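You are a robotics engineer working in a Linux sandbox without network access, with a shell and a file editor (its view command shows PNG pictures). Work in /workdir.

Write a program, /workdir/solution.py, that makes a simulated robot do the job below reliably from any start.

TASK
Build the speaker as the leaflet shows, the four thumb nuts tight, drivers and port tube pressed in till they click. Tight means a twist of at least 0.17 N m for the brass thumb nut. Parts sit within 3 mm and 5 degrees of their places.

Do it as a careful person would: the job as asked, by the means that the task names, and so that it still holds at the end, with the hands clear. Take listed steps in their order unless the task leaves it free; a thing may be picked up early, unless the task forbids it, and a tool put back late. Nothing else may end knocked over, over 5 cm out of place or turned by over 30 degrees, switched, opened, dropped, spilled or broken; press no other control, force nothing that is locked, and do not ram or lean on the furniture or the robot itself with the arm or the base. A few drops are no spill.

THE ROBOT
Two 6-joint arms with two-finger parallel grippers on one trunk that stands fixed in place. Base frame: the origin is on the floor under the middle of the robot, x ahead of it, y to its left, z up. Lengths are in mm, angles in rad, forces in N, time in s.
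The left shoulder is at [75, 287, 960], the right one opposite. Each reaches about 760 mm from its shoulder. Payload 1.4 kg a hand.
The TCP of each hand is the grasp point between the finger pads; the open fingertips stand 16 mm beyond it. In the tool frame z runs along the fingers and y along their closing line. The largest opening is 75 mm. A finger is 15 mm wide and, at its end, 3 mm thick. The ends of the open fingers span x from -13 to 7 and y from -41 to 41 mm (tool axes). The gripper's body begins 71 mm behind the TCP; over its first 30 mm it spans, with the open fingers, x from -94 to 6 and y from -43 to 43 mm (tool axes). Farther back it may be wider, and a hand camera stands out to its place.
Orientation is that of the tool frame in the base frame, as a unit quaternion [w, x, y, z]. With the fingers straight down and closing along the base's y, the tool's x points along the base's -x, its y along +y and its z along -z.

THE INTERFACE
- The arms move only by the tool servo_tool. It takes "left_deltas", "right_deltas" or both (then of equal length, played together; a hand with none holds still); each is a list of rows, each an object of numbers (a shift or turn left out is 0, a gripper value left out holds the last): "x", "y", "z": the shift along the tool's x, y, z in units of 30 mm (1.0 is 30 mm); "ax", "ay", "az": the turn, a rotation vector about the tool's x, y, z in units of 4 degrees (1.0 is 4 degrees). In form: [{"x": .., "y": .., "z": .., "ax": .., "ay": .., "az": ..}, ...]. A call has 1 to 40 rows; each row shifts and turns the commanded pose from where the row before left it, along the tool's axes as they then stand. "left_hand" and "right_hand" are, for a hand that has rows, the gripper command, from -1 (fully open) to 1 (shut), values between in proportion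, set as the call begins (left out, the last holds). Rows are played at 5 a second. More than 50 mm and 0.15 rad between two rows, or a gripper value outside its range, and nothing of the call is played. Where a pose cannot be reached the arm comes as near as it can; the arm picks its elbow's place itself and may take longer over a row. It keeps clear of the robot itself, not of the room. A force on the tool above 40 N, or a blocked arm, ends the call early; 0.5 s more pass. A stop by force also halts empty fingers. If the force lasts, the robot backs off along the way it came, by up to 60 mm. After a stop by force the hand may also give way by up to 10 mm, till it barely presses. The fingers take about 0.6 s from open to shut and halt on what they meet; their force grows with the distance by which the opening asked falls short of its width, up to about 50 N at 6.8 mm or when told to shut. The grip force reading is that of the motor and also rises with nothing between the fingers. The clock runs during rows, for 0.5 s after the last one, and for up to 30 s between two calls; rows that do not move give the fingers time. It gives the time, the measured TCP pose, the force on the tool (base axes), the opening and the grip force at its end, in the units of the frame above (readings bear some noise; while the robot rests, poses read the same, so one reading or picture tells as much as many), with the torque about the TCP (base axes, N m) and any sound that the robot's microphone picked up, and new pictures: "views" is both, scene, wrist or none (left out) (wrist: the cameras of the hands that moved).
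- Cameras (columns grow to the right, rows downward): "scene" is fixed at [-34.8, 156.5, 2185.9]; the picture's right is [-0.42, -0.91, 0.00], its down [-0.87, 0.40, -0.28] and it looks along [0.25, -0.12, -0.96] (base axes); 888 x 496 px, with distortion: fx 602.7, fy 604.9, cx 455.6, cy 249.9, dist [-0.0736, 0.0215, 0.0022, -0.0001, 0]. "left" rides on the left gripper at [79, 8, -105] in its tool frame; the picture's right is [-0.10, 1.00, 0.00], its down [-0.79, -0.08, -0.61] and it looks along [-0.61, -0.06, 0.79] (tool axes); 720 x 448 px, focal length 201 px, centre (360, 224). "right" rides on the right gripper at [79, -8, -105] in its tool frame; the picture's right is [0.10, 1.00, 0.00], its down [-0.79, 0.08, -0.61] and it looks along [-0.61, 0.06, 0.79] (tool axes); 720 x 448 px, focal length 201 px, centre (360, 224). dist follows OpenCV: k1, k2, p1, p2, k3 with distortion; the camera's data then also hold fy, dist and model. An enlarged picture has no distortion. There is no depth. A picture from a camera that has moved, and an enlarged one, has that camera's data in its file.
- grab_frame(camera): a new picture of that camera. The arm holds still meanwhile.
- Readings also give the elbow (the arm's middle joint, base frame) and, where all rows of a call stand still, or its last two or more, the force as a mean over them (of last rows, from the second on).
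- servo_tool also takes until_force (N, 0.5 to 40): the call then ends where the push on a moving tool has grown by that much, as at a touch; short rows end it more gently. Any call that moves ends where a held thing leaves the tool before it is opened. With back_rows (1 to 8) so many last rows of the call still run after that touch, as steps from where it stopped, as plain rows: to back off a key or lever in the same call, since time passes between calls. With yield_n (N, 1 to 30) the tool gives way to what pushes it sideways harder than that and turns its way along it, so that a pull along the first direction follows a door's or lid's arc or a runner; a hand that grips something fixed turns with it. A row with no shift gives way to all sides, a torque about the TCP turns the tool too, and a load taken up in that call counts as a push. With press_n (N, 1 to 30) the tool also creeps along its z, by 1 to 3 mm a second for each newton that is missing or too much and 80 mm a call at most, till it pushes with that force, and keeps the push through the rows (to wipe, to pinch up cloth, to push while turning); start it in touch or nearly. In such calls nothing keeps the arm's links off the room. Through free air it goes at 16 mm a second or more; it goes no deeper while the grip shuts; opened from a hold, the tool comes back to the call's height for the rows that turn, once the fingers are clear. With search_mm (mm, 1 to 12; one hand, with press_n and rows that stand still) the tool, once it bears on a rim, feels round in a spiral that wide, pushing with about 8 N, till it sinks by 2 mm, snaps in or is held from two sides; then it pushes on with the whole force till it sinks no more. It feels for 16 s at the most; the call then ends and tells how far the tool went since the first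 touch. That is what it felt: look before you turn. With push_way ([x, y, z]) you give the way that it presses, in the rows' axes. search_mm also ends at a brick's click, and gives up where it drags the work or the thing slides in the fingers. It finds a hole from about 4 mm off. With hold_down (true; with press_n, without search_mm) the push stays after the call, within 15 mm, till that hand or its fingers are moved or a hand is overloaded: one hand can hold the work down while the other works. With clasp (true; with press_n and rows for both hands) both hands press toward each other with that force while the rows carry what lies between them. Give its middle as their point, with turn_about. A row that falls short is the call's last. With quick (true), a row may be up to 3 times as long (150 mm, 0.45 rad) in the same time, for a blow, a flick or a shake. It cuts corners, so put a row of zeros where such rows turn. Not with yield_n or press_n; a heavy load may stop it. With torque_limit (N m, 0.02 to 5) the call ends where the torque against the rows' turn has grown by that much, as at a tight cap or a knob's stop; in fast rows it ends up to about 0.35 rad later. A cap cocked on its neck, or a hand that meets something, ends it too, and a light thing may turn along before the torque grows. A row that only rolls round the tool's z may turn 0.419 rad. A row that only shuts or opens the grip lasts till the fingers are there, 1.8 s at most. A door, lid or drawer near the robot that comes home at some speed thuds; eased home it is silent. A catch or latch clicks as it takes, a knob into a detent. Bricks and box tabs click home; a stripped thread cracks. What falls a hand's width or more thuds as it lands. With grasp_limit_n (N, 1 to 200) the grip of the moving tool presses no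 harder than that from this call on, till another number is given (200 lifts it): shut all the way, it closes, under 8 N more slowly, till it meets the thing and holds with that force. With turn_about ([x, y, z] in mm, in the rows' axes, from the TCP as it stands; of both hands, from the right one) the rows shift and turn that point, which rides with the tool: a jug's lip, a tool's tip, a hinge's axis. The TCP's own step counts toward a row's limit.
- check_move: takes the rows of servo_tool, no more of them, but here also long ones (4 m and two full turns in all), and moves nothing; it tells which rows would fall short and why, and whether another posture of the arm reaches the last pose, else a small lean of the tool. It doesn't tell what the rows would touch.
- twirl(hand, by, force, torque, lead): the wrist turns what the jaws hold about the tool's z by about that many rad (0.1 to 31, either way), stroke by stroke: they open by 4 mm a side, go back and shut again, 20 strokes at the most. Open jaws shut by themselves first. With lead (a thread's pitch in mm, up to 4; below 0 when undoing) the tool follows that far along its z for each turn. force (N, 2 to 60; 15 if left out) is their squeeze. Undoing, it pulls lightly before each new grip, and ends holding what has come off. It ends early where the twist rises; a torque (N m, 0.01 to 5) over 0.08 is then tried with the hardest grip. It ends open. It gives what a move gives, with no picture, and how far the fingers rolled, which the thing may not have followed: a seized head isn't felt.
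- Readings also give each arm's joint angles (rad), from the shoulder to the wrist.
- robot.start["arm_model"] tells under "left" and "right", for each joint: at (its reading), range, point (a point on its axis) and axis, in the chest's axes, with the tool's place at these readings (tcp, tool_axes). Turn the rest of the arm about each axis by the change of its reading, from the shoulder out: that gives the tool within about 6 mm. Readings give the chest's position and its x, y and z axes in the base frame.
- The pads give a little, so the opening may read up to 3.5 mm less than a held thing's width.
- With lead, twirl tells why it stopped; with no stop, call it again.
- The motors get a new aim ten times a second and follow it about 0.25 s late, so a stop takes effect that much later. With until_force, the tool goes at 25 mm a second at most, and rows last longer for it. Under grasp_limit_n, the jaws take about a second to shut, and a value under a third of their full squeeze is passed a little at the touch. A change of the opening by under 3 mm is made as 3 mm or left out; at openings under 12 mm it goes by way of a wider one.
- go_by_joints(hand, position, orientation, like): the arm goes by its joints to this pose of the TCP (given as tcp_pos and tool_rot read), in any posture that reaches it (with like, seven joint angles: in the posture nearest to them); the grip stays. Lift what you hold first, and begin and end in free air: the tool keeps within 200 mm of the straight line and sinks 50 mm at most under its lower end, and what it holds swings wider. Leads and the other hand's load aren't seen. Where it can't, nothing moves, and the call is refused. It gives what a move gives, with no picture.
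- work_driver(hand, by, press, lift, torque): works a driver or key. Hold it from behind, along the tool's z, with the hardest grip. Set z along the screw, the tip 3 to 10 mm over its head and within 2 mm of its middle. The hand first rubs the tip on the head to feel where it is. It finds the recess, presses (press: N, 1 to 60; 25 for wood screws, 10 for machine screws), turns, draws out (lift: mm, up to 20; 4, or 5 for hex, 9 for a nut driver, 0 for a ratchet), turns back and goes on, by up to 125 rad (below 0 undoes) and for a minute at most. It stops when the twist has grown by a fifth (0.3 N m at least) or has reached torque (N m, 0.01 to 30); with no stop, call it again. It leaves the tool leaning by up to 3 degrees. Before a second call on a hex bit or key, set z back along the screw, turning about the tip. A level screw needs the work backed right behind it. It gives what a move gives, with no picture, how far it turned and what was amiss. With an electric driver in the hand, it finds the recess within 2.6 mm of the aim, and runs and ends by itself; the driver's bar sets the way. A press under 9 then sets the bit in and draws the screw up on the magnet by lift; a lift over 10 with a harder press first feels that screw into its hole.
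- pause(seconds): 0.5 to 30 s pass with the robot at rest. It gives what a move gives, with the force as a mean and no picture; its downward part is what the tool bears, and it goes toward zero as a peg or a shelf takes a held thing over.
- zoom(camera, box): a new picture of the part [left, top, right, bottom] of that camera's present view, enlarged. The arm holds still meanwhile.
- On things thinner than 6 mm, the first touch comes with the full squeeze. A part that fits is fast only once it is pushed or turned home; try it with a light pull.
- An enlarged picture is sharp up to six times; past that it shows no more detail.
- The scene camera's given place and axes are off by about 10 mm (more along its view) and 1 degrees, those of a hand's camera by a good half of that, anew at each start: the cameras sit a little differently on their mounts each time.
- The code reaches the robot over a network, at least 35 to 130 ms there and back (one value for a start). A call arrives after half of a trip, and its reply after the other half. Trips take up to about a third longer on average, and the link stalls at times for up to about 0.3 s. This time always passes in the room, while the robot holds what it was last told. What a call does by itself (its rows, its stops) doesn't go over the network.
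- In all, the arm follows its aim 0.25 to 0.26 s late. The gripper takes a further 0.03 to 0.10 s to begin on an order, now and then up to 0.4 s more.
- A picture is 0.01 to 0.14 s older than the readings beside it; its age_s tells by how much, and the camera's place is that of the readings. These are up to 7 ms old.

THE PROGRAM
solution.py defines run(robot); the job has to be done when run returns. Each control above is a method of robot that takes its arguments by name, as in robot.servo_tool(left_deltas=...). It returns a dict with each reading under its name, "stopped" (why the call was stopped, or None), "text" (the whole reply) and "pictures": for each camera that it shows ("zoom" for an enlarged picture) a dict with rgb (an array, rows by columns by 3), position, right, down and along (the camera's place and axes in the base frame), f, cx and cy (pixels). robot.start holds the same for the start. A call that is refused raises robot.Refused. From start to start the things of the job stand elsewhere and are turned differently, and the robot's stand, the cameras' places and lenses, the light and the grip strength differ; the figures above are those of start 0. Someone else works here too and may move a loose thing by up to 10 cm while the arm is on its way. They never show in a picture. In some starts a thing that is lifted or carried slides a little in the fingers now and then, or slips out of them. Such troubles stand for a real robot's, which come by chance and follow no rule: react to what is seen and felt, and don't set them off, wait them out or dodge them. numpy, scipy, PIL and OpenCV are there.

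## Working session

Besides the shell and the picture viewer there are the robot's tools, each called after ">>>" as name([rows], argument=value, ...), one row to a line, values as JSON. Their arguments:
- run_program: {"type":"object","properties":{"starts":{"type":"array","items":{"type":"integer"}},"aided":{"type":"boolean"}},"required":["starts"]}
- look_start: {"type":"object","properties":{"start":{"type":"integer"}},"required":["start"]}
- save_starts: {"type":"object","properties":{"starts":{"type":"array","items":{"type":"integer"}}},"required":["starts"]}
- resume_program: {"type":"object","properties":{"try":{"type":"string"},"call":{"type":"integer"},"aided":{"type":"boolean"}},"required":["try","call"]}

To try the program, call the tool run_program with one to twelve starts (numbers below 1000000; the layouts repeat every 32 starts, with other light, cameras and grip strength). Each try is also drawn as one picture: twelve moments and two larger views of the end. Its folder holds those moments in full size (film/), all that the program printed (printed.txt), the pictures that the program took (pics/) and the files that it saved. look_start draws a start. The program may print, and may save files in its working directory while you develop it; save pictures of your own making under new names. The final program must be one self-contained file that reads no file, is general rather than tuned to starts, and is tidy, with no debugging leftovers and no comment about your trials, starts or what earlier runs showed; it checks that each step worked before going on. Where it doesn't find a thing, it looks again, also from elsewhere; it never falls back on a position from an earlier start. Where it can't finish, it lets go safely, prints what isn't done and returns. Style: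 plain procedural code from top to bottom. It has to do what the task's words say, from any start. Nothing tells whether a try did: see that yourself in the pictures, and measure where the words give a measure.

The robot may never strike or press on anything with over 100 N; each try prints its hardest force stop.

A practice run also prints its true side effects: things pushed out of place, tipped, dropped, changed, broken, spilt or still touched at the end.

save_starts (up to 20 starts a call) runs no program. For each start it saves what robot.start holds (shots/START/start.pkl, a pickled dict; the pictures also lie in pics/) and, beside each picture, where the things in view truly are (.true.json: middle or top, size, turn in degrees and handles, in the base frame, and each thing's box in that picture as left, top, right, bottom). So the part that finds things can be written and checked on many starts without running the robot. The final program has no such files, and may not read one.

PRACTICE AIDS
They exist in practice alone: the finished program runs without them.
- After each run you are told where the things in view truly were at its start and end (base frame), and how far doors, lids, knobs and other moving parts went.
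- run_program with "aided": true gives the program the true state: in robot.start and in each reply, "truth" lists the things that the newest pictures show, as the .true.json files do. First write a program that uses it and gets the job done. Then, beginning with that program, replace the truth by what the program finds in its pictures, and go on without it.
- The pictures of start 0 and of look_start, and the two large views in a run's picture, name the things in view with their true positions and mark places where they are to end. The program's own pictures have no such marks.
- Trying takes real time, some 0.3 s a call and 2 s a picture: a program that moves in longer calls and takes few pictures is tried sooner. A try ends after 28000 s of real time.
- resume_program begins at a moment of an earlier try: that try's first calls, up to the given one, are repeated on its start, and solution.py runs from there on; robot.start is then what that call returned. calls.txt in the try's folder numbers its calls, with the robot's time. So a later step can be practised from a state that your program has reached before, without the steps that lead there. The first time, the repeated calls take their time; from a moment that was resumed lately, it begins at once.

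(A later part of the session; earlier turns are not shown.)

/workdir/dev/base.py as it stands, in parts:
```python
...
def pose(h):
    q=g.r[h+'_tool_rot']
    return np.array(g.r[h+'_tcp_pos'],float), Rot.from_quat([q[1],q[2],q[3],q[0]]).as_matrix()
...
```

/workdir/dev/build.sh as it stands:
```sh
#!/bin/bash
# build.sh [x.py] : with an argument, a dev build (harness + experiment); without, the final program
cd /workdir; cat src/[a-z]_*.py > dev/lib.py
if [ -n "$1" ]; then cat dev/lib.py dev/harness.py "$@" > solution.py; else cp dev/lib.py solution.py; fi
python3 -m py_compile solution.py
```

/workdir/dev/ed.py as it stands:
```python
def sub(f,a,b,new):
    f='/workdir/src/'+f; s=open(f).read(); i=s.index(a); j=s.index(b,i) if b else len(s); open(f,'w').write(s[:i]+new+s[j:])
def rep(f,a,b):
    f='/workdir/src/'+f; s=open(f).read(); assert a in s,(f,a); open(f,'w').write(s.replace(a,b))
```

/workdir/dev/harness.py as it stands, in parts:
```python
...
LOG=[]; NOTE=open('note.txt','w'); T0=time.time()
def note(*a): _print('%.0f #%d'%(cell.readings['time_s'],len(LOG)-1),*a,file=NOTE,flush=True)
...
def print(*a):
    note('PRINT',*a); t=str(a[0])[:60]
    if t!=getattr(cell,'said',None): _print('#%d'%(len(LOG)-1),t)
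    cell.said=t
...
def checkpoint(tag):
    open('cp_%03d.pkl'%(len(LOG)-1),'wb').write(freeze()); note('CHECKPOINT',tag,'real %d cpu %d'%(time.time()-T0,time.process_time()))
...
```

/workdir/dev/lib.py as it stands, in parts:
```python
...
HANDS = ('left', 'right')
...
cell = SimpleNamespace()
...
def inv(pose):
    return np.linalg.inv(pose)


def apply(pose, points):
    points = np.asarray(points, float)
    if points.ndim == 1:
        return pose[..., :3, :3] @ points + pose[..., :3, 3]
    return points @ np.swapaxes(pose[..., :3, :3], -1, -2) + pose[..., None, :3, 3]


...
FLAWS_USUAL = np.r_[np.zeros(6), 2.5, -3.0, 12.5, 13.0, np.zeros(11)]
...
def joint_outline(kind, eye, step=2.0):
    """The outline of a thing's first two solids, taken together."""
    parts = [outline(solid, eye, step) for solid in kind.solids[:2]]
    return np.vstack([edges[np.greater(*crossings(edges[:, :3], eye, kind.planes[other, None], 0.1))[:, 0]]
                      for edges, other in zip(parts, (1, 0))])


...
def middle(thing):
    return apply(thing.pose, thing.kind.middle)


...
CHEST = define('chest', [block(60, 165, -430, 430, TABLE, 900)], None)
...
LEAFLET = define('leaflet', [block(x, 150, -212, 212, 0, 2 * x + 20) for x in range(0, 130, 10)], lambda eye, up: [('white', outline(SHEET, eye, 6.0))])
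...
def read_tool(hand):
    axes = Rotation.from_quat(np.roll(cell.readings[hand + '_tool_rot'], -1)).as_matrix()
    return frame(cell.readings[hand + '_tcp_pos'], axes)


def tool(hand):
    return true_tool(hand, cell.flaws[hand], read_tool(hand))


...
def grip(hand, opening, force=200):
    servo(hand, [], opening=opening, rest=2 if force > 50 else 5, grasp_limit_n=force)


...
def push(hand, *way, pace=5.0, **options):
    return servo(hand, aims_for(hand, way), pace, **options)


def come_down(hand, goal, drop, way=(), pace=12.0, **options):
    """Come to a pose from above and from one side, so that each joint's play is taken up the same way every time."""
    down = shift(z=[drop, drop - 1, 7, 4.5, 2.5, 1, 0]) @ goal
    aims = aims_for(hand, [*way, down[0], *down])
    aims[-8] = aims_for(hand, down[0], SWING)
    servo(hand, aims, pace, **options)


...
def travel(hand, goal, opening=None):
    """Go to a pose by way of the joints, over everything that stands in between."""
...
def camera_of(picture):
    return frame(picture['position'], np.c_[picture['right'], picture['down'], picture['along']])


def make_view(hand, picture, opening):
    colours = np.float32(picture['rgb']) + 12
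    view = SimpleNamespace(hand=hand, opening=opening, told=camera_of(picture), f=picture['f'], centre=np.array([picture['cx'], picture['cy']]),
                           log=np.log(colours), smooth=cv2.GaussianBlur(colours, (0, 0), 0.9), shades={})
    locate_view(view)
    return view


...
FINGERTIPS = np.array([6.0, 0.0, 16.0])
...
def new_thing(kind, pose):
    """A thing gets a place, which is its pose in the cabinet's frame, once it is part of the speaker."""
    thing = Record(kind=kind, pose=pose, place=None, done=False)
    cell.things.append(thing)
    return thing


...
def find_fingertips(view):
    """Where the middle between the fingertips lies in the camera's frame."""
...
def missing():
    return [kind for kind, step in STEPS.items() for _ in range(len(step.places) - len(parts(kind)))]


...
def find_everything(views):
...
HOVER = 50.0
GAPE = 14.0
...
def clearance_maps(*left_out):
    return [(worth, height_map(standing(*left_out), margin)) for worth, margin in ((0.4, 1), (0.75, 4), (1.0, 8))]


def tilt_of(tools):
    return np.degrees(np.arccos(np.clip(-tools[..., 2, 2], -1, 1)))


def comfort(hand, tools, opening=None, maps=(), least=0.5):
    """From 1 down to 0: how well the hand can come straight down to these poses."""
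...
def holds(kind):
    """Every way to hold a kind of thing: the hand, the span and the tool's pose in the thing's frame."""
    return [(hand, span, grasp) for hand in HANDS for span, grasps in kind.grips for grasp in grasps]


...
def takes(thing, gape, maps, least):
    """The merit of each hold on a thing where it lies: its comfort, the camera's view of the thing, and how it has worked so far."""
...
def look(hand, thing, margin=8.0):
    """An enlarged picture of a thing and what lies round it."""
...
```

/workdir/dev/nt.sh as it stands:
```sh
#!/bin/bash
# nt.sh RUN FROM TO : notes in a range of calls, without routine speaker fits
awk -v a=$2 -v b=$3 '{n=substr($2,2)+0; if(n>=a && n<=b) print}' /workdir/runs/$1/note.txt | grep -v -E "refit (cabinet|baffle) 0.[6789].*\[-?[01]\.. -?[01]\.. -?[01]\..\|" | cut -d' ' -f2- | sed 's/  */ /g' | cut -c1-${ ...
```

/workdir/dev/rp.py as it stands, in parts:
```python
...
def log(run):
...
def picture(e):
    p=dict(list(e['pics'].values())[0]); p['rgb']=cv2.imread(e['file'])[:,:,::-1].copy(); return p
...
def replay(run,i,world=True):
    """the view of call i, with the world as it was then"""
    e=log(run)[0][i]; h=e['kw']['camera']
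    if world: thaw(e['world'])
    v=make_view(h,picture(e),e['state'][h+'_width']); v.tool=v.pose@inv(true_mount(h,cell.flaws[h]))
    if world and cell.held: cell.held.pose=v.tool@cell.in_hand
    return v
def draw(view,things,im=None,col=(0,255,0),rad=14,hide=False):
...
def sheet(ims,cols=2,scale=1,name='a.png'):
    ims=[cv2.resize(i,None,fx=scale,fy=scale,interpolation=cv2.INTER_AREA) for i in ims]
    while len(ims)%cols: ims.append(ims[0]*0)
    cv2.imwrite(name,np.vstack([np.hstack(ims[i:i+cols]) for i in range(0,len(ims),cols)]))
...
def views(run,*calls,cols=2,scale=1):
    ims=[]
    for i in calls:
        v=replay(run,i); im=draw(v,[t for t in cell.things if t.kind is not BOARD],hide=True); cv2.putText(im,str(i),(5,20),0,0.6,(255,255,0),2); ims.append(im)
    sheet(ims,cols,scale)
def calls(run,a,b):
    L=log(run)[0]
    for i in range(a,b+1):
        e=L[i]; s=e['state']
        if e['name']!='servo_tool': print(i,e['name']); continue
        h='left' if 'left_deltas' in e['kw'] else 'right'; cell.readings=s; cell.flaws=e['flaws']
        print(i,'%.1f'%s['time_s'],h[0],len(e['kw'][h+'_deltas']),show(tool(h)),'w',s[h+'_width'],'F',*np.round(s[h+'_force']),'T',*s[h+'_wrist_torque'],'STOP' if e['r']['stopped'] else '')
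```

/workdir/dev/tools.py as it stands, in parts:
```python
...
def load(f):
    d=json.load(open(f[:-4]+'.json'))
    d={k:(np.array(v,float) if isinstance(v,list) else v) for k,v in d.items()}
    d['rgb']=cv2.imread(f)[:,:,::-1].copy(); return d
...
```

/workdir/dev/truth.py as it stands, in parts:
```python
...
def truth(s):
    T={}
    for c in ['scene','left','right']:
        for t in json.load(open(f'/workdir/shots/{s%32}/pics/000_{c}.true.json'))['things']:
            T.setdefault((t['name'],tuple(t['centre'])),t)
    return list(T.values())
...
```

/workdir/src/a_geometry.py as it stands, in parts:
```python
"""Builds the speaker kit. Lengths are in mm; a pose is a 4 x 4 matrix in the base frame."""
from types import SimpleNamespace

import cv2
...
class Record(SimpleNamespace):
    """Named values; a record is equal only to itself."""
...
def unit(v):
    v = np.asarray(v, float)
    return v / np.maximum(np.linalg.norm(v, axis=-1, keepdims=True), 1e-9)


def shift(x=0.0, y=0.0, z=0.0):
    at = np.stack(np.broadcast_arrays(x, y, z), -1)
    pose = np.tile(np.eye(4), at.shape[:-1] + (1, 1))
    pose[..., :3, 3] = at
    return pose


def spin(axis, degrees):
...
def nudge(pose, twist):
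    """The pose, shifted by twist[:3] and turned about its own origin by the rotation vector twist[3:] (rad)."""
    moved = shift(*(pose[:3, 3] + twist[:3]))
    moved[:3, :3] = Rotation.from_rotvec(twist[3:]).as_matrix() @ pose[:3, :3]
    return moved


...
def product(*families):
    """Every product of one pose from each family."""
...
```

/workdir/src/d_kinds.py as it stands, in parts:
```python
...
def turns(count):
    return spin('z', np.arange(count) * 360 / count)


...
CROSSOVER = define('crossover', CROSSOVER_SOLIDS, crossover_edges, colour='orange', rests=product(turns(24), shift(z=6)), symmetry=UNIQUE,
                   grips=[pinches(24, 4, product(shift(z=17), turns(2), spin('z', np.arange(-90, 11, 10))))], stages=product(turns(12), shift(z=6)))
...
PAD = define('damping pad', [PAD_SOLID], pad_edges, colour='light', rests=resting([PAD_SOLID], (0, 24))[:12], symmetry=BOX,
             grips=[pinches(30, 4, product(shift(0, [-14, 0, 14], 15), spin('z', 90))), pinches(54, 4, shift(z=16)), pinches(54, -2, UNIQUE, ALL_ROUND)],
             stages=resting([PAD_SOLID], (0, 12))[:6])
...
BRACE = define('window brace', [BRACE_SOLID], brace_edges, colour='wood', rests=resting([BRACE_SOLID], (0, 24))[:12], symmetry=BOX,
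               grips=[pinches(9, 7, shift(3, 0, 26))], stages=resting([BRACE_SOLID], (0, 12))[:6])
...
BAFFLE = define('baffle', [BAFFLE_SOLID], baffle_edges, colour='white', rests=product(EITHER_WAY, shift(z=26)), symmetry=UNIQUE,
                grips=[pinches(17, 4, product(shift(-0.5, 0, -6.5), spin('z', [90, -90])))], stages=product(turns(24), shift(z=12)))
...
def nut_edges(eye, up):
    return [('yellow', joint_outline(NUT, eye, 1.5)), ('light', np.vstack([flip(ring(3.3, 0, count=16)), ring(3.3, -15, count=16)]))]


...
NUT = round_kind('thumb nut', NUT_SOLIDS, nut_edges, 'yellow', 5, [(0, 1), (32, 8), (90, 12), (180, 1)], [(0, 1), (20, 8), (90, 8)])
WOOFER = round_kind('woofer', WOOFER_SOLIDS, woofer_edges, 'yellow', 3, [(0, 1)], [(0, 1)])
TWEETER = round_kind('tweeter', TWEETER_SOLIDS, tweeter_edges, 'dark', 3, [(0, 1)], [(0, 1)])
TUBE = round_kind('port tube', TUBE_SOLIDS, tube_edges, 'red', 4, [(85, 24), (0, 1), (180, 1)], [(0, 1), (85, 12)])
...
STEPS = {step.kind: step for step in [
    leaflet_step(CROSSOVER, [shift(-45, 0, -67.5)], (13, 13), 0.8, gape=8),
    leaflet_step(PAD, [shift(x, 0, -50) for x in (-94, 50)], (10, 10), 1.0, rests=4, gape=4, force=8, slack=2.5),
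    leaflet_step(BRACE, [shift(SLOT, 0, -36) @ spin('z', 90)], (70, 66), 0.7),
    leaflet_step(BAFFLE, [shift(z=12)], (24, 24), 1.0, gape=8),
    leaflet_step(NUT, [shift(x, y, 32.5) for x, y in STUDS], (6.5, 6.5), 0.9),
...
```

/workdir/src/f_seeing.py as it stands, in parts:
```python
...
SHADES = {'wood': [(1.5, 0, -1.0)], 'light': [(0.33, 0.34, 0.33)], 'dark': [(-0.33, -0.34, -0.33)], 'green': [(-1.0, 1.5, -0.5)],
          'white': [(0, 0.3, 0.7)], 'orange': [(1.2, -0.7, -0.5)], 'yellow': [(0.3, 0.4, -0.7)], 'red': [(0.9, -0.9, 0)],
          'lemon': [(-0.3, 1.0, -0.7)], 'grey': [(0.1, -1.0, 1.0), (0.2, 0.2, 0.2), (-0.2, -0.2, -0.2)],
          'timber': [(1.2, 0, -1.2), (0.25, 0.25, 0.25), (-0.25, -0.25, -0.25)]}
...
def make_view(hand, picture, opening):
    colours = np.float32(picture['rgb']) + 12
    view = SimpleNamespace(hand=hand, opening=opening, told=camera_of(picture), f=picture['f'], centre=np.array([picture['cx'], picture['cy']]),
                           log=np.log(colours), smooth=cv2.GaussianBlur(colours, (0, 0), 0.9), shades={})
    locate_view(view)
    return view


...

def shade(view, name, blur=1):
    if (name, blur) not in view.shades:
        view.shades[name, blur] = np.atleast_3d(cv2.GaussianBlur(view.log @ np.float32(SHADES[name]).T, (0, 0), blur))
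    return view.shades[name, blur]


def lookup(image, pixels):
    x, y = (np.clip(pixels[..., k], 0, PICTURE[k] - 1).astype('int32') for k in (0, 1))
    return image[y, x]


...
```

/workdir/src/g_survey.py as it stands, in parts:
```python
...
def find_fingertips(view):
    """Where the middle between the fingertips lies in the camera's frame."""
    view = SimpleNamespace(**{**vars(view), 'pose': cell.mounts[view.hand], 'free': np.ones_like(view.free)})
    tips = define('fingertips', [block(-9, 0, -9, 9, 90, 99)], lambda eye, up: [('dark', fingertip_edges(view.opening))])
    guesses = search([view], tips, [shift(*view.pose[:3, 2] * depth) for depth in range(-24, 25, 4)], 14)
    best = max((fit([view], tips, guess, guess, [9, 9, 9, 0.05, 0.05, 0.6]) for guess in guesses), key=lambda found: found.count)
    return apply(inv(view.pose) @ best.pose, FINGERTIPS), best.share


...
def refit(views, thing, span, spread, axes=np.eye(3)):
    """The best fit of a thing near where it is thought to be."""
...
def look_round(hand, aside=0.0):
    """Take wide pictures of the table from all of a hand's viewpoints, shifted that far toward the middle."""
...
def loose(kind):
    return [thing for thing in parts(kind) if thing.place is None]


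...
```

View /workdir/dev/a.png

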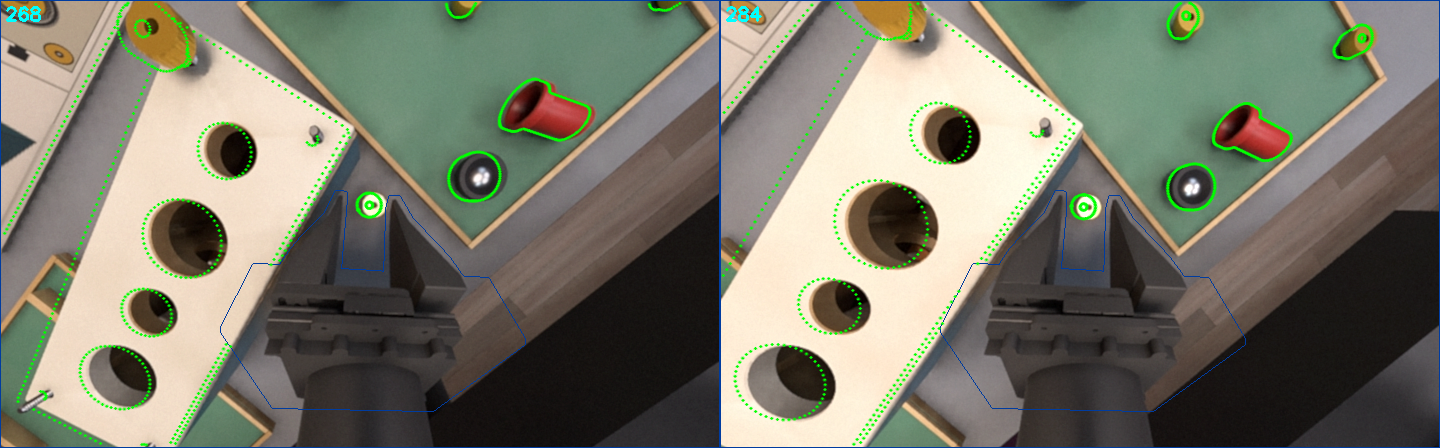

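```bash
cd /workdir/dev; cat > sv.py <<'E'
from rp import *
import json,sys,time,resource
def survey_views(run):
    d=f'/workdir/runs/{run}/pics'
    def pic(f):
        p=json.load(open(f[:-3]+'json')); p['rgb']=cv2.imread(f)[:,:,::-1].copy(); return p
    files=sorted(glob.glob(d+'/*_zoom.png'),key=lambda f:int(f.split('/')[-1].split('_')[0]))[:14]
    r0=log('031_start34')[0][0]
    cell.readings=r0['state']; cell.mounts={h:inv(read_tool(h))@camera_of(r0['pics'][h]) for h in HANDS}
    try:
        L,E=log(run); ws=[e['state'][e['kw']['camera']+'_width'] for e in E[:14]]; cell.readings=L[0]['state']; cell.mounts={h:inv(read_tool(h))@camera_of(L[0]['pics'][h]) for h in HANDS}
    except FileNotFoundError: ws=([74.9]+[0]*6)*2
    cell.flaws={h:FLAWS_USUAL.copy() for h in HANDS}; cell.things=[]; cell.fingertips={}; cell.held=None; new_thing(CHEST,np.eye(4)); V=[]
    for k,(f,w) in enumerate(zip(files,ws)):
        h=HANDS[k//7]; v=make_view(h,pic(f),w)
        if k%7==0:
            cell.fingertips[h],_=find_fingertips(v); cell.flaws[h][15:18]=FINGERTIPS-apply(cell.mounts[h],cell.fingertips[h])
        else: V.append(v)
    return V
if __name__=='__main__':
    for run in sys.argv[1:]:
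        t=time.time(); V=survey_views(run); find_everything(V)
        print(run,'%.0fs'%(time.time()-t),resource.getrusage(0).ru_maxrss//1000,'MB',[k.name for k in missing()],' '.join('%s(%d %d %d t%d)'%(t.kind.name.split()[-1][:2],*middle(t),180-tilt_of(t.pose)) for t in cell.things[3:] if t.kind is not LEAFLET),flush=True)
E
OMP_NUM_THREADS=1 timeout 300 python3 -X faulthandler sv.py 031_start35 031_start34; free -m; nproc
```

```text
031_start35 20s 420 MB [] ca(398 35 794 t0) ba(520 342 768 t0) br(404 428 781 t0) cr(419 252 761 t0) pa(324 419 767 t3) pa(338 326 767 t2) nu(461 -199 754 t1) nu(348 -321 753 t2) nu(598 -331 749 t38) nu(412 -144 745 t0) wo(298 -215 767 t2) wo(303 -394 766 t1) tw(532 -280 757 t1) tu(448 -339 765 t84)
031_start34 13s 504 MB [] ca(435 80 794 t0) ba(530 389 768 t0) br(417 479 781 t0) cr(402 278 763 t3) pa(326 376 766 t2) pa(329 493 768 t2) nu(569 -268 755 t1) nu(445 -174 754 t1) nu(378 -302 755 t0) nu(383 -179 754 t1) wo(529 -177 766 t0) wo(329 -377 767 t1) tw(478 -63 751 t0) tu(530 -324 765 t84)
               total        used        free      shared  buff/cache   available
Mem:            3984         354        3311          13         552        3630
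Swap:              0           0           0
2
```

```bash
cd /workdir/dev; dmesg 2>/dev/null | tail -3; ./nt.sh 031_start44 178 206 150 | grep -v " off\|PECK"; python3 - <<'E'
from rp import *
run='031_start44'; z=[e['i'] for e in log(run)[1] if 180<e['i']<206]; print(z)
views(run,z[0],*z[-5:],cols=3,scale=0.7)
E
```

```text
#180 taken F [-1. 0.2 -1.2] T [-0.01 -0.02 0. ] w 21.4 g 57.8 
#181 STOP servo_tool stopped in row 7 (right hand): the held thing left the tool; the commanded pose is now the measured one
#181 HEARD thud
#181 PRINT stopped in row 7 (right hand): the held thing left the tool; the commanded pose is now the measured one; trying again
#181 GET CLEAR F [ 0.7 -0.6 0.5] T [ 0.01 -0.02 -0.03] w 0.0 g 44.6 
#181 FORGET thumb nut (477.6 -94.7 888.6 y-49.4 t3.4)
#184 LOOK AGAIN
#185 missing ['thumb nut']
#185 CHECKPOINT fill thumb nut real 449 cpu 30
#185 LOOK AGAIN
#198 FOUND thumb nut (464.9 -124.7 751.1 y6.1 t7.9)
#198 missing []
#198 TAKE thumb nut (464.9 -124.7 751.1 y6.1 t7.9) right span 23.9 (466.0 -126.1 757.9 y95.2 t10.3) merit 0.67 final (478.0 -70.7 857.5 y134.8 t0.4)
#201 refit thumb nut 0.48 n21 [-1.0 0.9 -0.9|0.4 -1.0 -0.8]
#201 REPLAN
#201 CHECKPOINT fill thumb nut real 482 cpu 32
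#201 TAKE thumb nut (437.8 -241.7 764.0 y5.3 t2.0) right span 23.9 (439.0 -241.2 771.0 y-159.7 t5.5) merit 0.80 final (478.1 -70.7 857.5 y134.8 t0.0)
#204 refit thumb nut 0.80 n71 [-0.4 -0.4 -1.7|-0.3 2.2 1.2]
[185, 186, 188, 190, 192, 194, 196, 198, 200, 201, 203, 204]
```

View /workdir/dev/a.png

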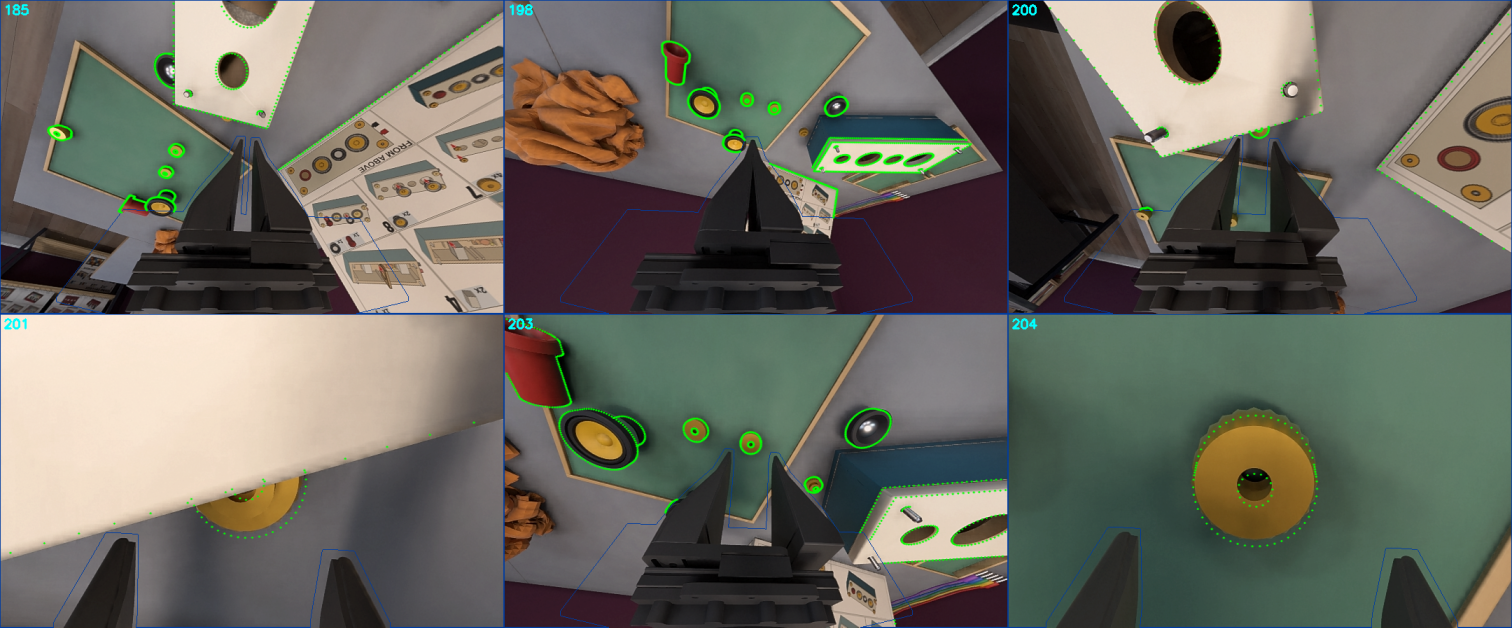

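```bash
cd /workdir/dev; python3 - <<'E'
from ed import *
rep('a_geometry.py',"from types import SimpleNamespace\n","from functools import lru_cache\nfrom types import SimpleNamespace\n")
sub('f_seeing.py','def shade(view','def lookup(','''@lru_cache(20)
def shade(view, name, blur=1):
    return np.atleast_3d(cv2.GaussianBlur(view.log @ np.float32(SHADES[name]).T, (0, 0), blur))


''')
rep('f_seeing.py','''    view = SimpleNamespace(hand=hand, opening=opening, told=camera_of(picture), f=picture['f'], centre=np.array([picture['cx'], picture['cy']]),
                           log=np.log(colours), smooth=cv2.GaussianBlur(colours, (0, 0), 0.9), shades={})''','''    view = Record(hand=hand, opening=opening, told=camera_of(picture), f=picture['f'], centre=np.array([picture['cx'], picture['cy']]),
                  log=np.log(colours), smooth=cv2.GaussianBlur(colours, (0, 0), 0.9))''')
rep('g_survey.py',"view = SimpleNamespace(**{**vars(view)","view = Record(**{**vars(view)")
rep('f_seeing.py',"'yellow': [(0.3, 0.4, -0.7)], 'red'","'yellow': [(0.3, 0.4, -0.7)], 'brass': [(0.3, 0.4, -0.7), (0.1, 0.1, 0.1)], 'red'")
rep('d_kinds.py',"return [('yellow', joint_outline(NUT, eye, 1.5))","return [('brass', joint_outline(NUT, eye, 1.5))")
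E
cat > xdrop.py <<'E'

def build():
    rng=np.random.default_rng(int(abs(cell.robot.start['left_tcp_pos'][0])*10))
    for kind in (BRACE,CROSSOVER,PAD,PAD,WOOFER,WOOFER,TWEETER,BAFFLE):
        try:
            if not loose(kind): continue
            thing=loose(kind)[0]; maps=clearance_maps(thing)
            m=takes(thing,GAPE,maps,0.5); s,hold=np.unravel_index(m.argmax(),m.shape); hand,span,grasp=holds(kind)[hold]
            if m.max()<=0: continue
            g=thing.pose@kind.symmetry[s]@grasp
            travel(hand,shift(z=HOVER)@g,opening=min(span+GAPE,75)); thing.pose=refit([look(hand,thing,14)],thing,12,[8,8,1,1,1,8]).pose
            g=thing.pose@kind.symmetry[s]@grasp
            come_down(hand,g,HOVER-8,pace=9); grip(hand,0,STEPS[kind].force)
            up=shift(z=rng.choice([45,70,100]))@g; way=unit(middle(cell.cabinet)-g[:3,3])*(1,1,0)
            if kind is BAFFLE: up=shift(z=50)@g
            push(hand,up,pace=12,rest=0)
            to=nudge(up,np.r_[way*rng.uniform(0,50)+(0,0,10),rng.normal(0,0.03 if kind is BAFFLE else 0.15,3)])
            push(hand,to,pace=30,rest=0)
            push(hand,shift(*way*30+(0,0,20))@to,pace=25,opening=min(span+14,75),grasp_limit_n=200)
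            push(hand,shift(z=max(930-tool(hand)[2,3],5))@tool(hand),pace=20)
            cell.things.remove(thing)
        except Trouble as t: print(t)
    checkpoint('dropped'); truth={}
    for hand in HANDS:
        look_round(hand)
    for e in LOG[-30:]:
        for t in (e['r'].get('truth') or []): truth[(t['name'],round(t['middle'][0]/20),round(t['middle'][1]/20))]=t
    for t in truth.values():
        k=[k for k in STEPS if k.name.split()[-1] in t['name'] and k not in (NUT,TUBE)]
        if not k: continue
        p=np.array(t['middle']); tools=product(shift(p[0],p[1],max(p[2]+70,850)),turns(24),spin('y',180-np.array([0,15,30])))
        ease={h:comfort(h,tools,50,clearance_maps()) for h in HANDS}; hand=max(HANDS,key=lambda h:ease[h].max())
        try:
            travel(hand,tools[ease[hand].argmax()],opening=60); note('CLOSE',t['name'],p,t.get('size'))
            look(hand,Record(kind=k[0],pose=shift(*p-k[0].middle)),20)
        except Trouble as t: print(t)
E
cd ..; dev/build.sh dev/xdrop.py; python3 -c "
import json,glob
f=glob.glob('shots/3/pics/*right.true.json')[0]; d=json.load(open(f)); print(type(d)); print(json.dumps(d)[:500])"
```

```text
<class 'dict'>
{"time_s": 0.0, "things": [{"name": "speaker cabinet", "centre": [411.0, 36.0, 794.0], "size": [296.0, 110.0, 109.0], "yaw": 30.0, "tilt": 0, "foot_top_z": [740.0, 849.0], "box": [454, 124, 562, 285]}, {"name": "crossover", "centre": [431.0, 254.0, 762.0], "size": [54.0, 52.0, 28.0], "yaw": 18.0, "tilt": 0, "foot_top_z": [748.0, 776.0], "box": [563, 212, 605, 236]}, {"name": "window brace", "centre": [415.0, 429.0, 782.0], "size": [84.0, 9.0, 68.0], "yaw": -90.0, "tilt": 0, "foot_top_z": [748.0,
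```

```bash
cd /workdir; sed -i "s/t\['middle'\]/t['centre']/g; s/p,t.get('size'))/p,'tilt',t.get('tilt'),t.get('foot_top_z'))/" dev/xdrop.py; python3 - <<'E'
s=open('/workdir/dev/xdrop.py').read()
s=s.replace("""        for t in (e['r'].get('truth') or []):""","""        T=e['r'].get('truth') or []
        for t in (T['things'] if isinstance(T,dict) and 'things' in T else sum([v['things'] if isinstance(v,dict) else v for v in T.values()],[]) if isinstance(T,dict) else T):""")
open('/workdir/dev/xdrop.py','w').write(s)
import pickle,glob
for f in glob.glob('/workdir/runs/01*/log.pkl')+glob.glob('/workdir/runs/02*/log.pkl'):
    L=pickle.load(open(f,'rb'))
    e=[e for e in L if e['r'].get('truth')]
    if e: print(f,type(e[-1]['r']['truth']),str(e[-1]['r']['truth'])[:200]); break
E
dev/build.sh dev/xdrop.py
```

```text
/workdir/runs/010_start4/log.pkl <class 'list'> [{'name': 'speaker cabinet', 'centre': [375.0, 25.0, 794.0], 'size': [296.0, 110.0, 109.0], 'yaw': 177.0, 'tilt': 0, 'foot_top_z': [740.0, 849.0]}, {'name': 'crossover', 'centre': [338.0, 306.0, 770.0
```

>>> run_program(starts=[50,52,54,58,60,62], aided=true)

```text
start 50: the program ran to its end; ended at 368 s after 146 calls; force stops 0; side effects: none; picture: runs/032_start50/film.png
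truly, at the start (base frame, mm): speaker cabinet middle [389.0, 115.0, 794.0], turned 9.0 degrees; crossover middle [365.0, 265.0, 765.0], turned -31.0 degrees; window brace middle [364.0, 472.0, 782.0], turned -89.0 degrees; damping pad middle [278.0, 418.0, 768.0], turned -91.0 degrees; damping pad middle [288.0, 325.0, 768.0], turned 1.0 degrees; speaker baffle middle [484.0, 389.0, 768.0], turned -89.0 degrees; woofer middle [410.0, -145.0, 768.0], turned -120.0 degrees; woofer middle [364.0, -375.0, 768.0], turned -87.0 degrees; tweeter middle [531.0, -103.0, 753.0], turned -14.0 degrees; port tube middle [528.0, -369.0, 764.0], turned 10.0 degrees; brass thumb nut middle [343.0, -191.0, 755.0], turned -110.0 degrees; brass thumb nut middle [262.0, -102.0, 747.0], turned -53.0 degrees; brass thumb nut middle [329.0, -308.0, 755.0], turned 105.0 degrees; brass thumb nut middle [289.0, -379.0, 755.0], turned -22.0 degrees; driver parts board middle [395.0, -262.0, 746.0], turned -90.0 degrees; cabinet parts board middle [396.0, 387.0, 753.0], turned -89.0 degrees
truly, at the end (base frame, mm): speaker cabinet middle [389.0, 115.0, 794.0], turned 9.0 degrees; crossover middle [359.0, 250.0, 766.0], turned -15.0 degrees; window brace middle [356.0, 483.0, 768.0], turned -93.0 degrees; damping pad middle [282.0, 394.0, 768.0], turned -84.0 degrees; damping pad middle [301.0, 296.0, 768.0], turned 21.0 degrees; speaker baffle middle [475.0, 376.0, 768.0], turned -88.0 degrees; woofer middle [434.0, -156.0, 771.0], turned -123.0 degrees; woofer middle [350.0, -379.0, 768.0], turned -79.0 degrees; tweeter middle [570.0, -150.0, 761.0], turned 87.0 degrees; port tube middle [528.0, -369.0, 765.0], turned 10.0 degrees; brass thumb nut middle [343.0, -191.0, 755.0],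 turned -110.0 degrees; brass thumb nut middle [262.0, -102.0, 747.0], turned -53.0 degrees; brass thumb nut middle [329.0, -308.0, 755.0], turned 105.0 degrees; brass thumb nut middle [289.0, -379.0, 755.0], turned -22.0 degrees; cabinet parts board middle [396.0, 387.0, 753.0], turned -89.0 degrees; driver parts board middle [395.0, -262.0, 746.0], turned -90.0 degrees
#146 Not done: crossover, damping pad, damping pad, window brace,
t 368 real 229 from 20:12

start 52: the program ran to its end; ended at 375 s after 150 calls; force stops 0; side effects: none; picture: runs/032_start52/film.png
truly, at the start (base frame, mm): speaker cabinet middle [378.0, -33.0, 794.0], turned -14.0 degrees; crossover middle [333.0, 260.0, 767.0], turned 76.0 degrees; window brace middle [346.0, 417.0, 782.0], turned -92.0 degrees; damping pad middle [276.0, 350.0, 768.0], turned -169.0 degrees; damping pad middle [261.0, 275.0, 768.0], turned -2.0 degrees; speaker baffle middle [461.0, 327.0, 768.0], turned -92.0 degrees; woofer middle [513.0, -231.0, 768.0], turned -23.0 degrees; woofer middle [350.0, -374.0, 768.0], turned 14.0 degrees; tweeter middle [423.0, -230.0, 761.0], turned 179.0 degrees; port tube middle [475.0, -331.0, 765.0], turned 73.0 degrees; brass thumb nut middle [273.0, -269.0, 755.0], turned -104.0 degrees; brass thumb nut middle [319.0, -208.0, 755.0], turned 5.0 degrees; brass thumb nut middle [317.0, -455.0, 755.0], turned -74.0 degrees; cabinet parts board middle [373.0, 331.0, 753.0], turned -92.0 degrees; driver parts board middle [382.0, -333.0, 746.0], turned -89.0 degrees; blue plug middle [502.0, 544.0, 747.0], turned -90.0 degrees
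truly, at the end (base frame, mm): speaker cabinet middle [378.0, -33.0, 794.0], turned -14.0 degrees; crossover middle [335.0, 223.0, 764.0], turned 79.0 degrees; window brace middle [354.0, 369.0, 782.0], turned -98.0 degrees; damping pad middle [309.0, 328.0, 768.0], turned 117.0 degrees; damping pad middle [252.0, 288.0, 768.0], turned -9.0 degrees; speaker baffle middle [450.0, 300.0, 768.0], turned -91.0 degrees; woofer middle [497.0, -240.0, 768.0], turned -25.0 degrees; woofer middle [345.0, -330.0, 768.0], turned 39.0 degrees; tweeter middle [425.0, -206.0, 764.0], turned 174.0 degrees; port tube middle [491.0, -335.0, 765.0], turned -7.0 degrees; brass thumb nut middle [273.0, -269.0, 755.0], turned -104.0 degrees; brass thumb nut middle [319.0, -208.0, 755.0], turned 5.0 degrees; brass thumb nut middle [317.0, -455.0, 755.0], turned -74.0 degrees; brass thumb nut middle [489.0, -401.0, 755.0], turned -65.0 degrees; cabinet parts board middle [373.0, 331.0, 753.0], turned -92.0 degrees; driver parts board middle [382.0, -333.0, 746.0], turned -89.0 degrees
#150 Not done: crossover, damping pad, damping pad, window brace,
t 374 real 224 from 20:12

start 54: the program ran to its end; ended at 382 s after 146 calls; force stops 1, the hardest at 40 N; side effects: none; picture: runs/032_start54/film.png
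truly, at the start (base frame, mm): speaker cabinet middle [425.0, 101.0, 794.0], turned -5.0 degrees; crossover middle [381.0, 337.0, 767.0], turned -177.0 degrees; window brace middle [419.0, 487.0, 782.0], turned -97.0 degrees; damping pad middle [342.0, 514.0, 768.0], turned -31.0 degrees; damping pad middle [330.0, 403.0, 768.0], turned 84.0 degrees; speaker baffle middle [526.0, 389.0, 768.0], turned -97.0 degrees; woofer middle [560.0, -152.0, 768.0], turned 60.0 degrees; woofer middle [442.0, -275.0, 768.0], turned -89.0 degrees; tweeter middle [335.0, -17.0, 753.0], turned -10.0 degrees; port tube middle [550.0, -244.0, 765.0], turned 164.0 degrees; brass thumb nut middle [417.0, -121.0, 755.0], turned -156.0 degrees; brass thumb nut middle [454.0, -179.0, 755.0], turned -55.0 degrees; brass thumb nut middle [536.0, -334.0, 755.0], turned -174.0 degrees; brass thumb nut middle [304.0, -283.0, 755.0], turned 21.0 degrees; driver parts board middle [441.0, -215.0, 746.0], turned -89.0 degrees; cabinet parts board middle [439.0, 399.0, 753.0], turned -97.0 degrees
truly, at the end (base frame, mm): speaker cabinet middle [425.0, 101.0, 794.0], turned -5.0 degrees; crossover middle [381.0, 325.0, 766.0], turned -178.0 degrees; window brace middle [466.0, 533.0, 771.0], turned -87.0 degrees; damping pad middle [347.0, 499.0, 768.0], turned -24.0 degrees; damping pad middle [352.0, 404.0, 763.0], turned 158.0 degrees; speaker baffle middle [517.0, 384.0, 768.0], turned -97.0 degrees; woofer middle [595.0, -11.0, 760.0], turned -151.0 degrees; woofer middle [453.0, -292.0, 771.0], turned -125.0 degrees; tweeter middle [385.0, -10.0, 758.0], turned 13.0 degrees; port tube middle [550.0, -244.0, 765.0], turned 164.0 degrees; brass thumb nut middle [417.0, -121.0, 755.0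], turned -156.0 degrees; brass thumb nut middle [454.0, -179.0, 755.0], turned -55.0 degrees; brass thumb nut middle [536.0, -334.0, 755.0], turned -174.0 degrees; brass thumb nut middle [304.0, -283.0, 755.0], turned 21.0 degrees; cabinet parts board middle [439.0, 399.0, 753.0], turned -97.0 degrees
#134 stopped in row 14 (left hand): the force on the tool passed 
#146 Not done: crossover, damping pad, damping pad, window brace,
t 382 real 237 from 20:12

start 58: the program ran to its end; ended at 378 s after 146 calls; force stops 1, the hardest at 40 N; side effects: speaker woofer on the floor; picture: runs/032_start58/film.png
truly, at the start (base frame, mm): speaker cabinet middle [454.0, -67.0, 794.0], turned 163.0 degrees; crossover middle [423.0, 126.0, 764.0], turned 111.0 degrees; window brace middle [414.0, 312.0, 782.0], turned -89.0 degrees; damping pad middle [334.0, 286.0, 768.0], turned 1.0 degrees; damping pad middle [329.0, 138.0, 768.0], turned -151.0 degrees; speaker baffle middle [533.0, 228.0, 768.0], turned -89.0 degrees; woofer middle [577.0, -339.0, 768.0], turned -49.0 degrees; woofer middle [329.0, -436.0, 768.0], turned -12.0 degrees; tweeter middle [554.0, -226.0, 753.0], turned 144.0 degrees; port tube middle [307.0, -518.0, 767.0], turned 149.0 degrees; brass thumb nut middle [392.0, -250.0, 747.0], turned -61.0 degrees; brass thumb nut middle [310.0, -372.0, 755.0], turned 67.0 degrees; brass thumb nut middle [275.0, -291.0, 750.0], turned -24.0 degrees; brass thumb nut middle [428.0, -437.0, 755.0], turned -22.0 degrees; driver parts board middle [445.0, -412.0, 746.0], turned -90.0 degrees; cabinet parts board middle [445.0, 227.0, 753.0], turned -89.0 degrees
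truly, at the end (base frame, mm): speaker cabinet middle [433.0, -131.0, 794.0], turned 179.0 degrees; crossover middle [433.0, 100.0, 765.0], turned 109.0 degrees; window brace middle [367.0, 242.0, 776.0], turned -19.0 degrees; damping pad middle [321.0, 287.0, 768.0], turned 0.0 degrees; damping pad middle [324.0, 132.0, 768.0], turned -168.0 degrees; speaker baffle middle [524.0, 220.0, 768.0], turned -92.0 degrees; woofer middle [628.0, -397.0, 763.0], turned -160.0 degrees; tweeter middle [589.0, -229.0, 753.0], turned -47.0 degrees; port tube middle [307.0, -518.0, 767.0], turned 149.0 degrees; brass thumb nut middle [392.0, -250.0, 747.0], turned -61.0 degrees; brass thumb nut middle [310.0, -372.0, 755.0], turned 67.0 degrees; brass thumb nut middle [275.0, -291.0, 750.0], turned -24.0 degrees; brass thumb nut middle [428.0, -437.0, 755.0], turned -22.0 degrees; driver parts board middle [445.0, -412.0, 746.0], turned -90.0 degrees; cabinet parts board middle [445.0, 227.0, 753.0], turned -89.0 degrees
#135 stopped in row 20 (left hand): the force on the tool passed 
#146 Not done: crossover, damping pad, damping pad, window brace,
t 377 real 232 from 20:12

start 60: the program ran to its end; ended at 373 s after 145 calls; force stops 0; side effects: none; picture: runs/032_start60/film.png
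truly, at the start (base frame, mm): speaker cabinet middle [432.0, 127.0, 794.0], turned -2.0 degrees; crossover middle [390.0, 287.0, 762.0], turned 129.0 degrees; window brace middle [414.0, 462.0, 782.0], turned -93.0 degrees; damping pad middle [335.0, 374.0, 768.0], turned -109.0 degrees; damping pad middle [318.0, 305.0, 768.0], turned -177.0 degrees; speaker baffle middle [527.0, 371.0, 768.0], turned -93.0 degrees; woofer middle [558.0, -182.0, 768.0], turned 165.0 degrees; woofer middle [342.0, -373.0, 768.0], turned 174.0 degrees; tweeter middle [480.0, -176.0, 761.0], turned 49.0 degrees; port tube middle [512.0, -281.0, 765.0], turned -106.0 degrees; brass thumb nut middle [310.0, -186.0, 755.0], turned -61.0 degrees; brass thumb nut middle [340.0, -227.0, 755.0], turned -90.0 degrees; brass thumb nut middle [275.0, -275.0, 750.0], turned -146.0 degrees; brass thumb nut middle [425.0, -242.0, 755.0], turned -1.0 degrees; driver parts board middle [445.0, -262.0, 746.0], turned -90.0 degrees; cabinet parts board middle [439.0, 376.0, 753.0], turned -93.0 degrees
truly, at the end (base frame, mm): speaker cabinet middle [432.0, 127.0, 794.0], turned -2.0 degrees; crossover middle [400.0, 248.0, 766.0], turned 121.0 degrees; window brace middle [367.0, 434.0, 752.0], turned -91.0 degrees; damping pad middle [341.0, 326.0, 768.0], turned -122.0 degrees; damping pad middle [319.0, 278.0, 768.0], turned 175.0 degrees; speaker baffle middle [511.0, 352.0, 768.0], turned -95.0 degrees; woofer middle [525.0, -171.0, 768.0], turned 157.0 degrees; woofer middle [385.0, -361.0, 771.0], turned -145.0 degrees; tweeter middle [425.0, -176.0, 761.0], turned 132.0 degrees; port tube middle [528.0, -286.0, 765.0], turned -26.0 degrees; brass thumb nut middle [310.0, -186.0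, 755.0], turned -61.0 degrees; brass thumb nut middle [340.0, -227.0, 755.0], turned -90.0 degrees; brass thumb nut middle [275.0, -275.0, 750.0], turned -146.0 degrees; brass thumb nut middle [425.0, -242.0, 755.0], turned -1.0 degrees; cabinet parts board middle [439.0, 376.0, 753.0], turned -93.0 degrees; driver parts board middle [445.0, -262.0, 746.0], turned -90.0 degrees
#145 Not done: crossover, damping pad, damping pad, window brace,
t 372 real 218 from 20:12

start 62: the program ran to its end; ended at 380 s after 147 calls; force stops 0; side effects: none; picture: runs/032_start62/film.png
truly, at the start (base frame, mm): speaker cabinet middle [439.0, 9.0, 794.0], turned -99.0 degrees; crossover middle [365.0, 297.0, 770.0], turned -90.0 degrees; window brace middle [365.0, 417.0, 782.0], turned -90.0 degrees; damping pad middle [293.0, 373.0, 768.0], turned 160.0 degrees; damping pad middle [298.0, 214.0, 768.0], turned 92.0 degrees; speaker baffle middle [483.0, 332.0, 768.0], turned -90.0 degrees; woofer middle [301.0, -131.0, 760.0], turned 159.0 degrees; woofer middle [419.0, -428.0, 768.0], turned 90.0 degrees; tweeter middle [291.0, -214.0, 761.0], turned -89.0 degrees; port tube middle [419.0, -311.0, 765.0], turned -129.0 degrees; brass thumb nut middle [509.0, -261.0, 755.0], turned 167.0 degrees; brass thumb nut middle [436.0, -198.0, 755.0], turned -177.0 degrees; brass thumb nut middle [490.0, -306.0, 755.0], turned 39.0 degrees; brass thumb nut middle [340.0, -337.0, 755.0], turned -138.0 degrees; driver parts board middle [395.0, -312.0, 746.0], turned -90.0 degrees; cabinet parts board middle [395.0, 332.0, 753.0], turned -90.0 degrees
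truly, at the end (base frame, mm): speaker cabinet middle [439.0, 9.0, 794.0], turned -99.0 degrees; crossover middle [366.0, 270.0, 768.0], turned -90.0 degrees; window brace middle [390.0, 371.0, 764.0], turned -106.0 degrees; damping pad middle [319.0, 353.0, 768.0], turned 159.0 degrees; damping pad middle [290.0, 267.0, 768.0], turned 86.0 degrees; speaker baffle middle [476.0, 331.0, 768.0], turned -90.0 degrees; woofer middle [339.0, -147.0, 765.0], turned 134.0 degrees; woofer middle [331.0, -383.0, 768.0], turned 64.0 degrees; tweeter middle [305.0, -207.0, 761.0], turned -97.0 degrees; port tube middle [434.0, -324.0, 765.0], turned -49.0 degrees; brass thumb nut middle [509.0, -261.0, 755.0], turned 167.0 degrees; brass thumb nut middle [436.0, -198.0, 755.0], turned -177.0 degrees; brass thumb nut middle [490.0, -306.0, 755.0], turned 39.0 degrees; brass thumb nut middle [340.0, -337.0, 755.0], turned -138.0 degrees; cabinet parts board middle [395.0, 332.0, 753.0], turned -90.0 degrees; driver parts board middle [395.0, -312.0, 746.0], turned -90.0 degrees
#147 Not done: crossover, damping pad, damping pad, window brace,
t 379 real 236 from 20:12
```

```bash
cd /workdir/dev; cat > closeups.py <<'E'
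from rp import *
import re
def closeups():
    out=[]
    for d in sorted(glob.glob('../runs/032_*')):
        run=d.split('/')[-1]
        for l in open(d+'/note.txt'):
            if 'CLOSE' in l:
                i=int(l.split()[1][1:])+1; name=l.split('CLOSE ')[1].split(' [')[0]; p=np.array(l.split('[')[1].split(']')[0].split(),float); tilt=float(l.split('tilt ')[1].split()[0])
                out.append((run,i,[k for k in STEPS if k.name.split()[-1] in name][0],p,tilt))
    return out
if __name__=='__main__':
    ims=[]
    for run,i,k,p,tilt in sorted(closeups(),key=lambda c:c[2].name):
        print(k.name.split()[-1][:2],int(tilt),end='; ')
        if tilt>4 or k is BRACE:
            im=draw(replay(run,i),[])[:,100:620]; im=np.ascontiguousarray(im); cv2.putText(im,'%s #%d t%d'%(run[-2:],i,tilt),(5,35),0,1.2,(255,255,0),3); ims.append(im)
    sheet(ims,6,0.5)
E
python3 closeups.py; python3 - <<'E'
from rp import *
print(); calls('032_start58',131,137); calls('032_start54',130,136)
E
./nt.sh 032_start58 128 138
```

```text
ba 0; ba 2; ba 3; ba 0; ba 0; ba 0; ba 0; ba 0; ba 0; cr 0; cr 4; cr 9; cr 6; cr 6; cr 13; pa 0; pa 0; pa 90; pa 0; pa 0; pa 90; pa 0; pa 0; pa 0; pa 0; pa 0; pa 0; tw 157; tw 12; tw 71; tw 180; tw 180; tw 0; br 79; br 10; br 42; br 72; br 82; br 90; br 62; br 110; wo 69; wo 0; wo 0; wo 0; wo 69; wo 180; wo 0; wo 69; wo 52; wo 180; 
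131 326.5 l 17 (323.8 132.1 849.8 y-119.7 t0.4) w 59.5 F 0.0 0.0 1.0 T 0.02 0.06 0.06 
132 zoom
133 331.6 l 22 (534.6 227.5 849.3 y164.8 t15.0) w 59.5 F 3.0 -0.0 2.0 T -0.01 0.08 0.01 
134 zoom
135 336.2 l 25 (381.5 -19.1 805.4 y-178.6 t11.5) w 59.3 F -0.0 1.0 2.0 T -0.22 -0.31 0.01 STOP
136 343.9 l 35 (180.1 427.2 1036.0 y-130.2 t18.9) w 56.4 F 1.0 -0.0 1.0 T -0.01 0.03 0.01 
137 349.2 r 24 (-13.4 -454.6 852.3 y89.5 t0.5) w 59.5 F 1.0 -1.0 -0.0 T -0.01 0.02 -0.06 
130 322.5 l 33 (351.5 403.8 849.6 y-74.9 t0.1) w 60.2 F 1.0 0.0 1.0 T -0.01 0.02 -0.02 
131 zoom
132 330.1 l 34 (516.9 385.6 850.9 y90.3 t0.3) w 60.2 F -1.0 -0.0 1.0 T -0.01 -0.02 0.0 
133 zoom
134 333.5 l 28 (520.7 197.5 827.7 y143.5 t1.1) w 60.2 F 2.0 -1.0 -0.0 T -0.01 -0.08 0.01 STOP
135 341.2 l 35 (179.1 429.0 1038.7 y-135.0 t17.7) w 60.2 F 0.0 0.0 1.0 T 0.02 0.01 0.01 
136 349.9 r 40 (453.6 -293.1 851.3 y-75.2 t0.3) w 60.0 F -1.0 -1.0 1.0 T -0.01 0.02 -0.01 
#129 CLOSE damping pad [321. 287. 768.] tilt 0 [748.0, 788.0]
#131 CLOSE damping pad [324. 132. 768.] tilt 0 [748.0, 788.0]
#133 CLOSE speaker baffle [535. 228. 768.] tilt 0 [762.0, 774.0]
#135 STOP servo_tool stopped in row 20 (left hand): the force on the tool passed its limit at 40 N (the readings are from after the stop); the commanded pose is now the m
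#135 PRINT stopped in row 20 (left hand): the force on the tool passed its limit at 40 N (the readings are from after the stop); the commanded pose is now the measured on
#137 CLOSE woofer [ -13. -454. 20.] tilt 180 [0.0, 41.0]
```

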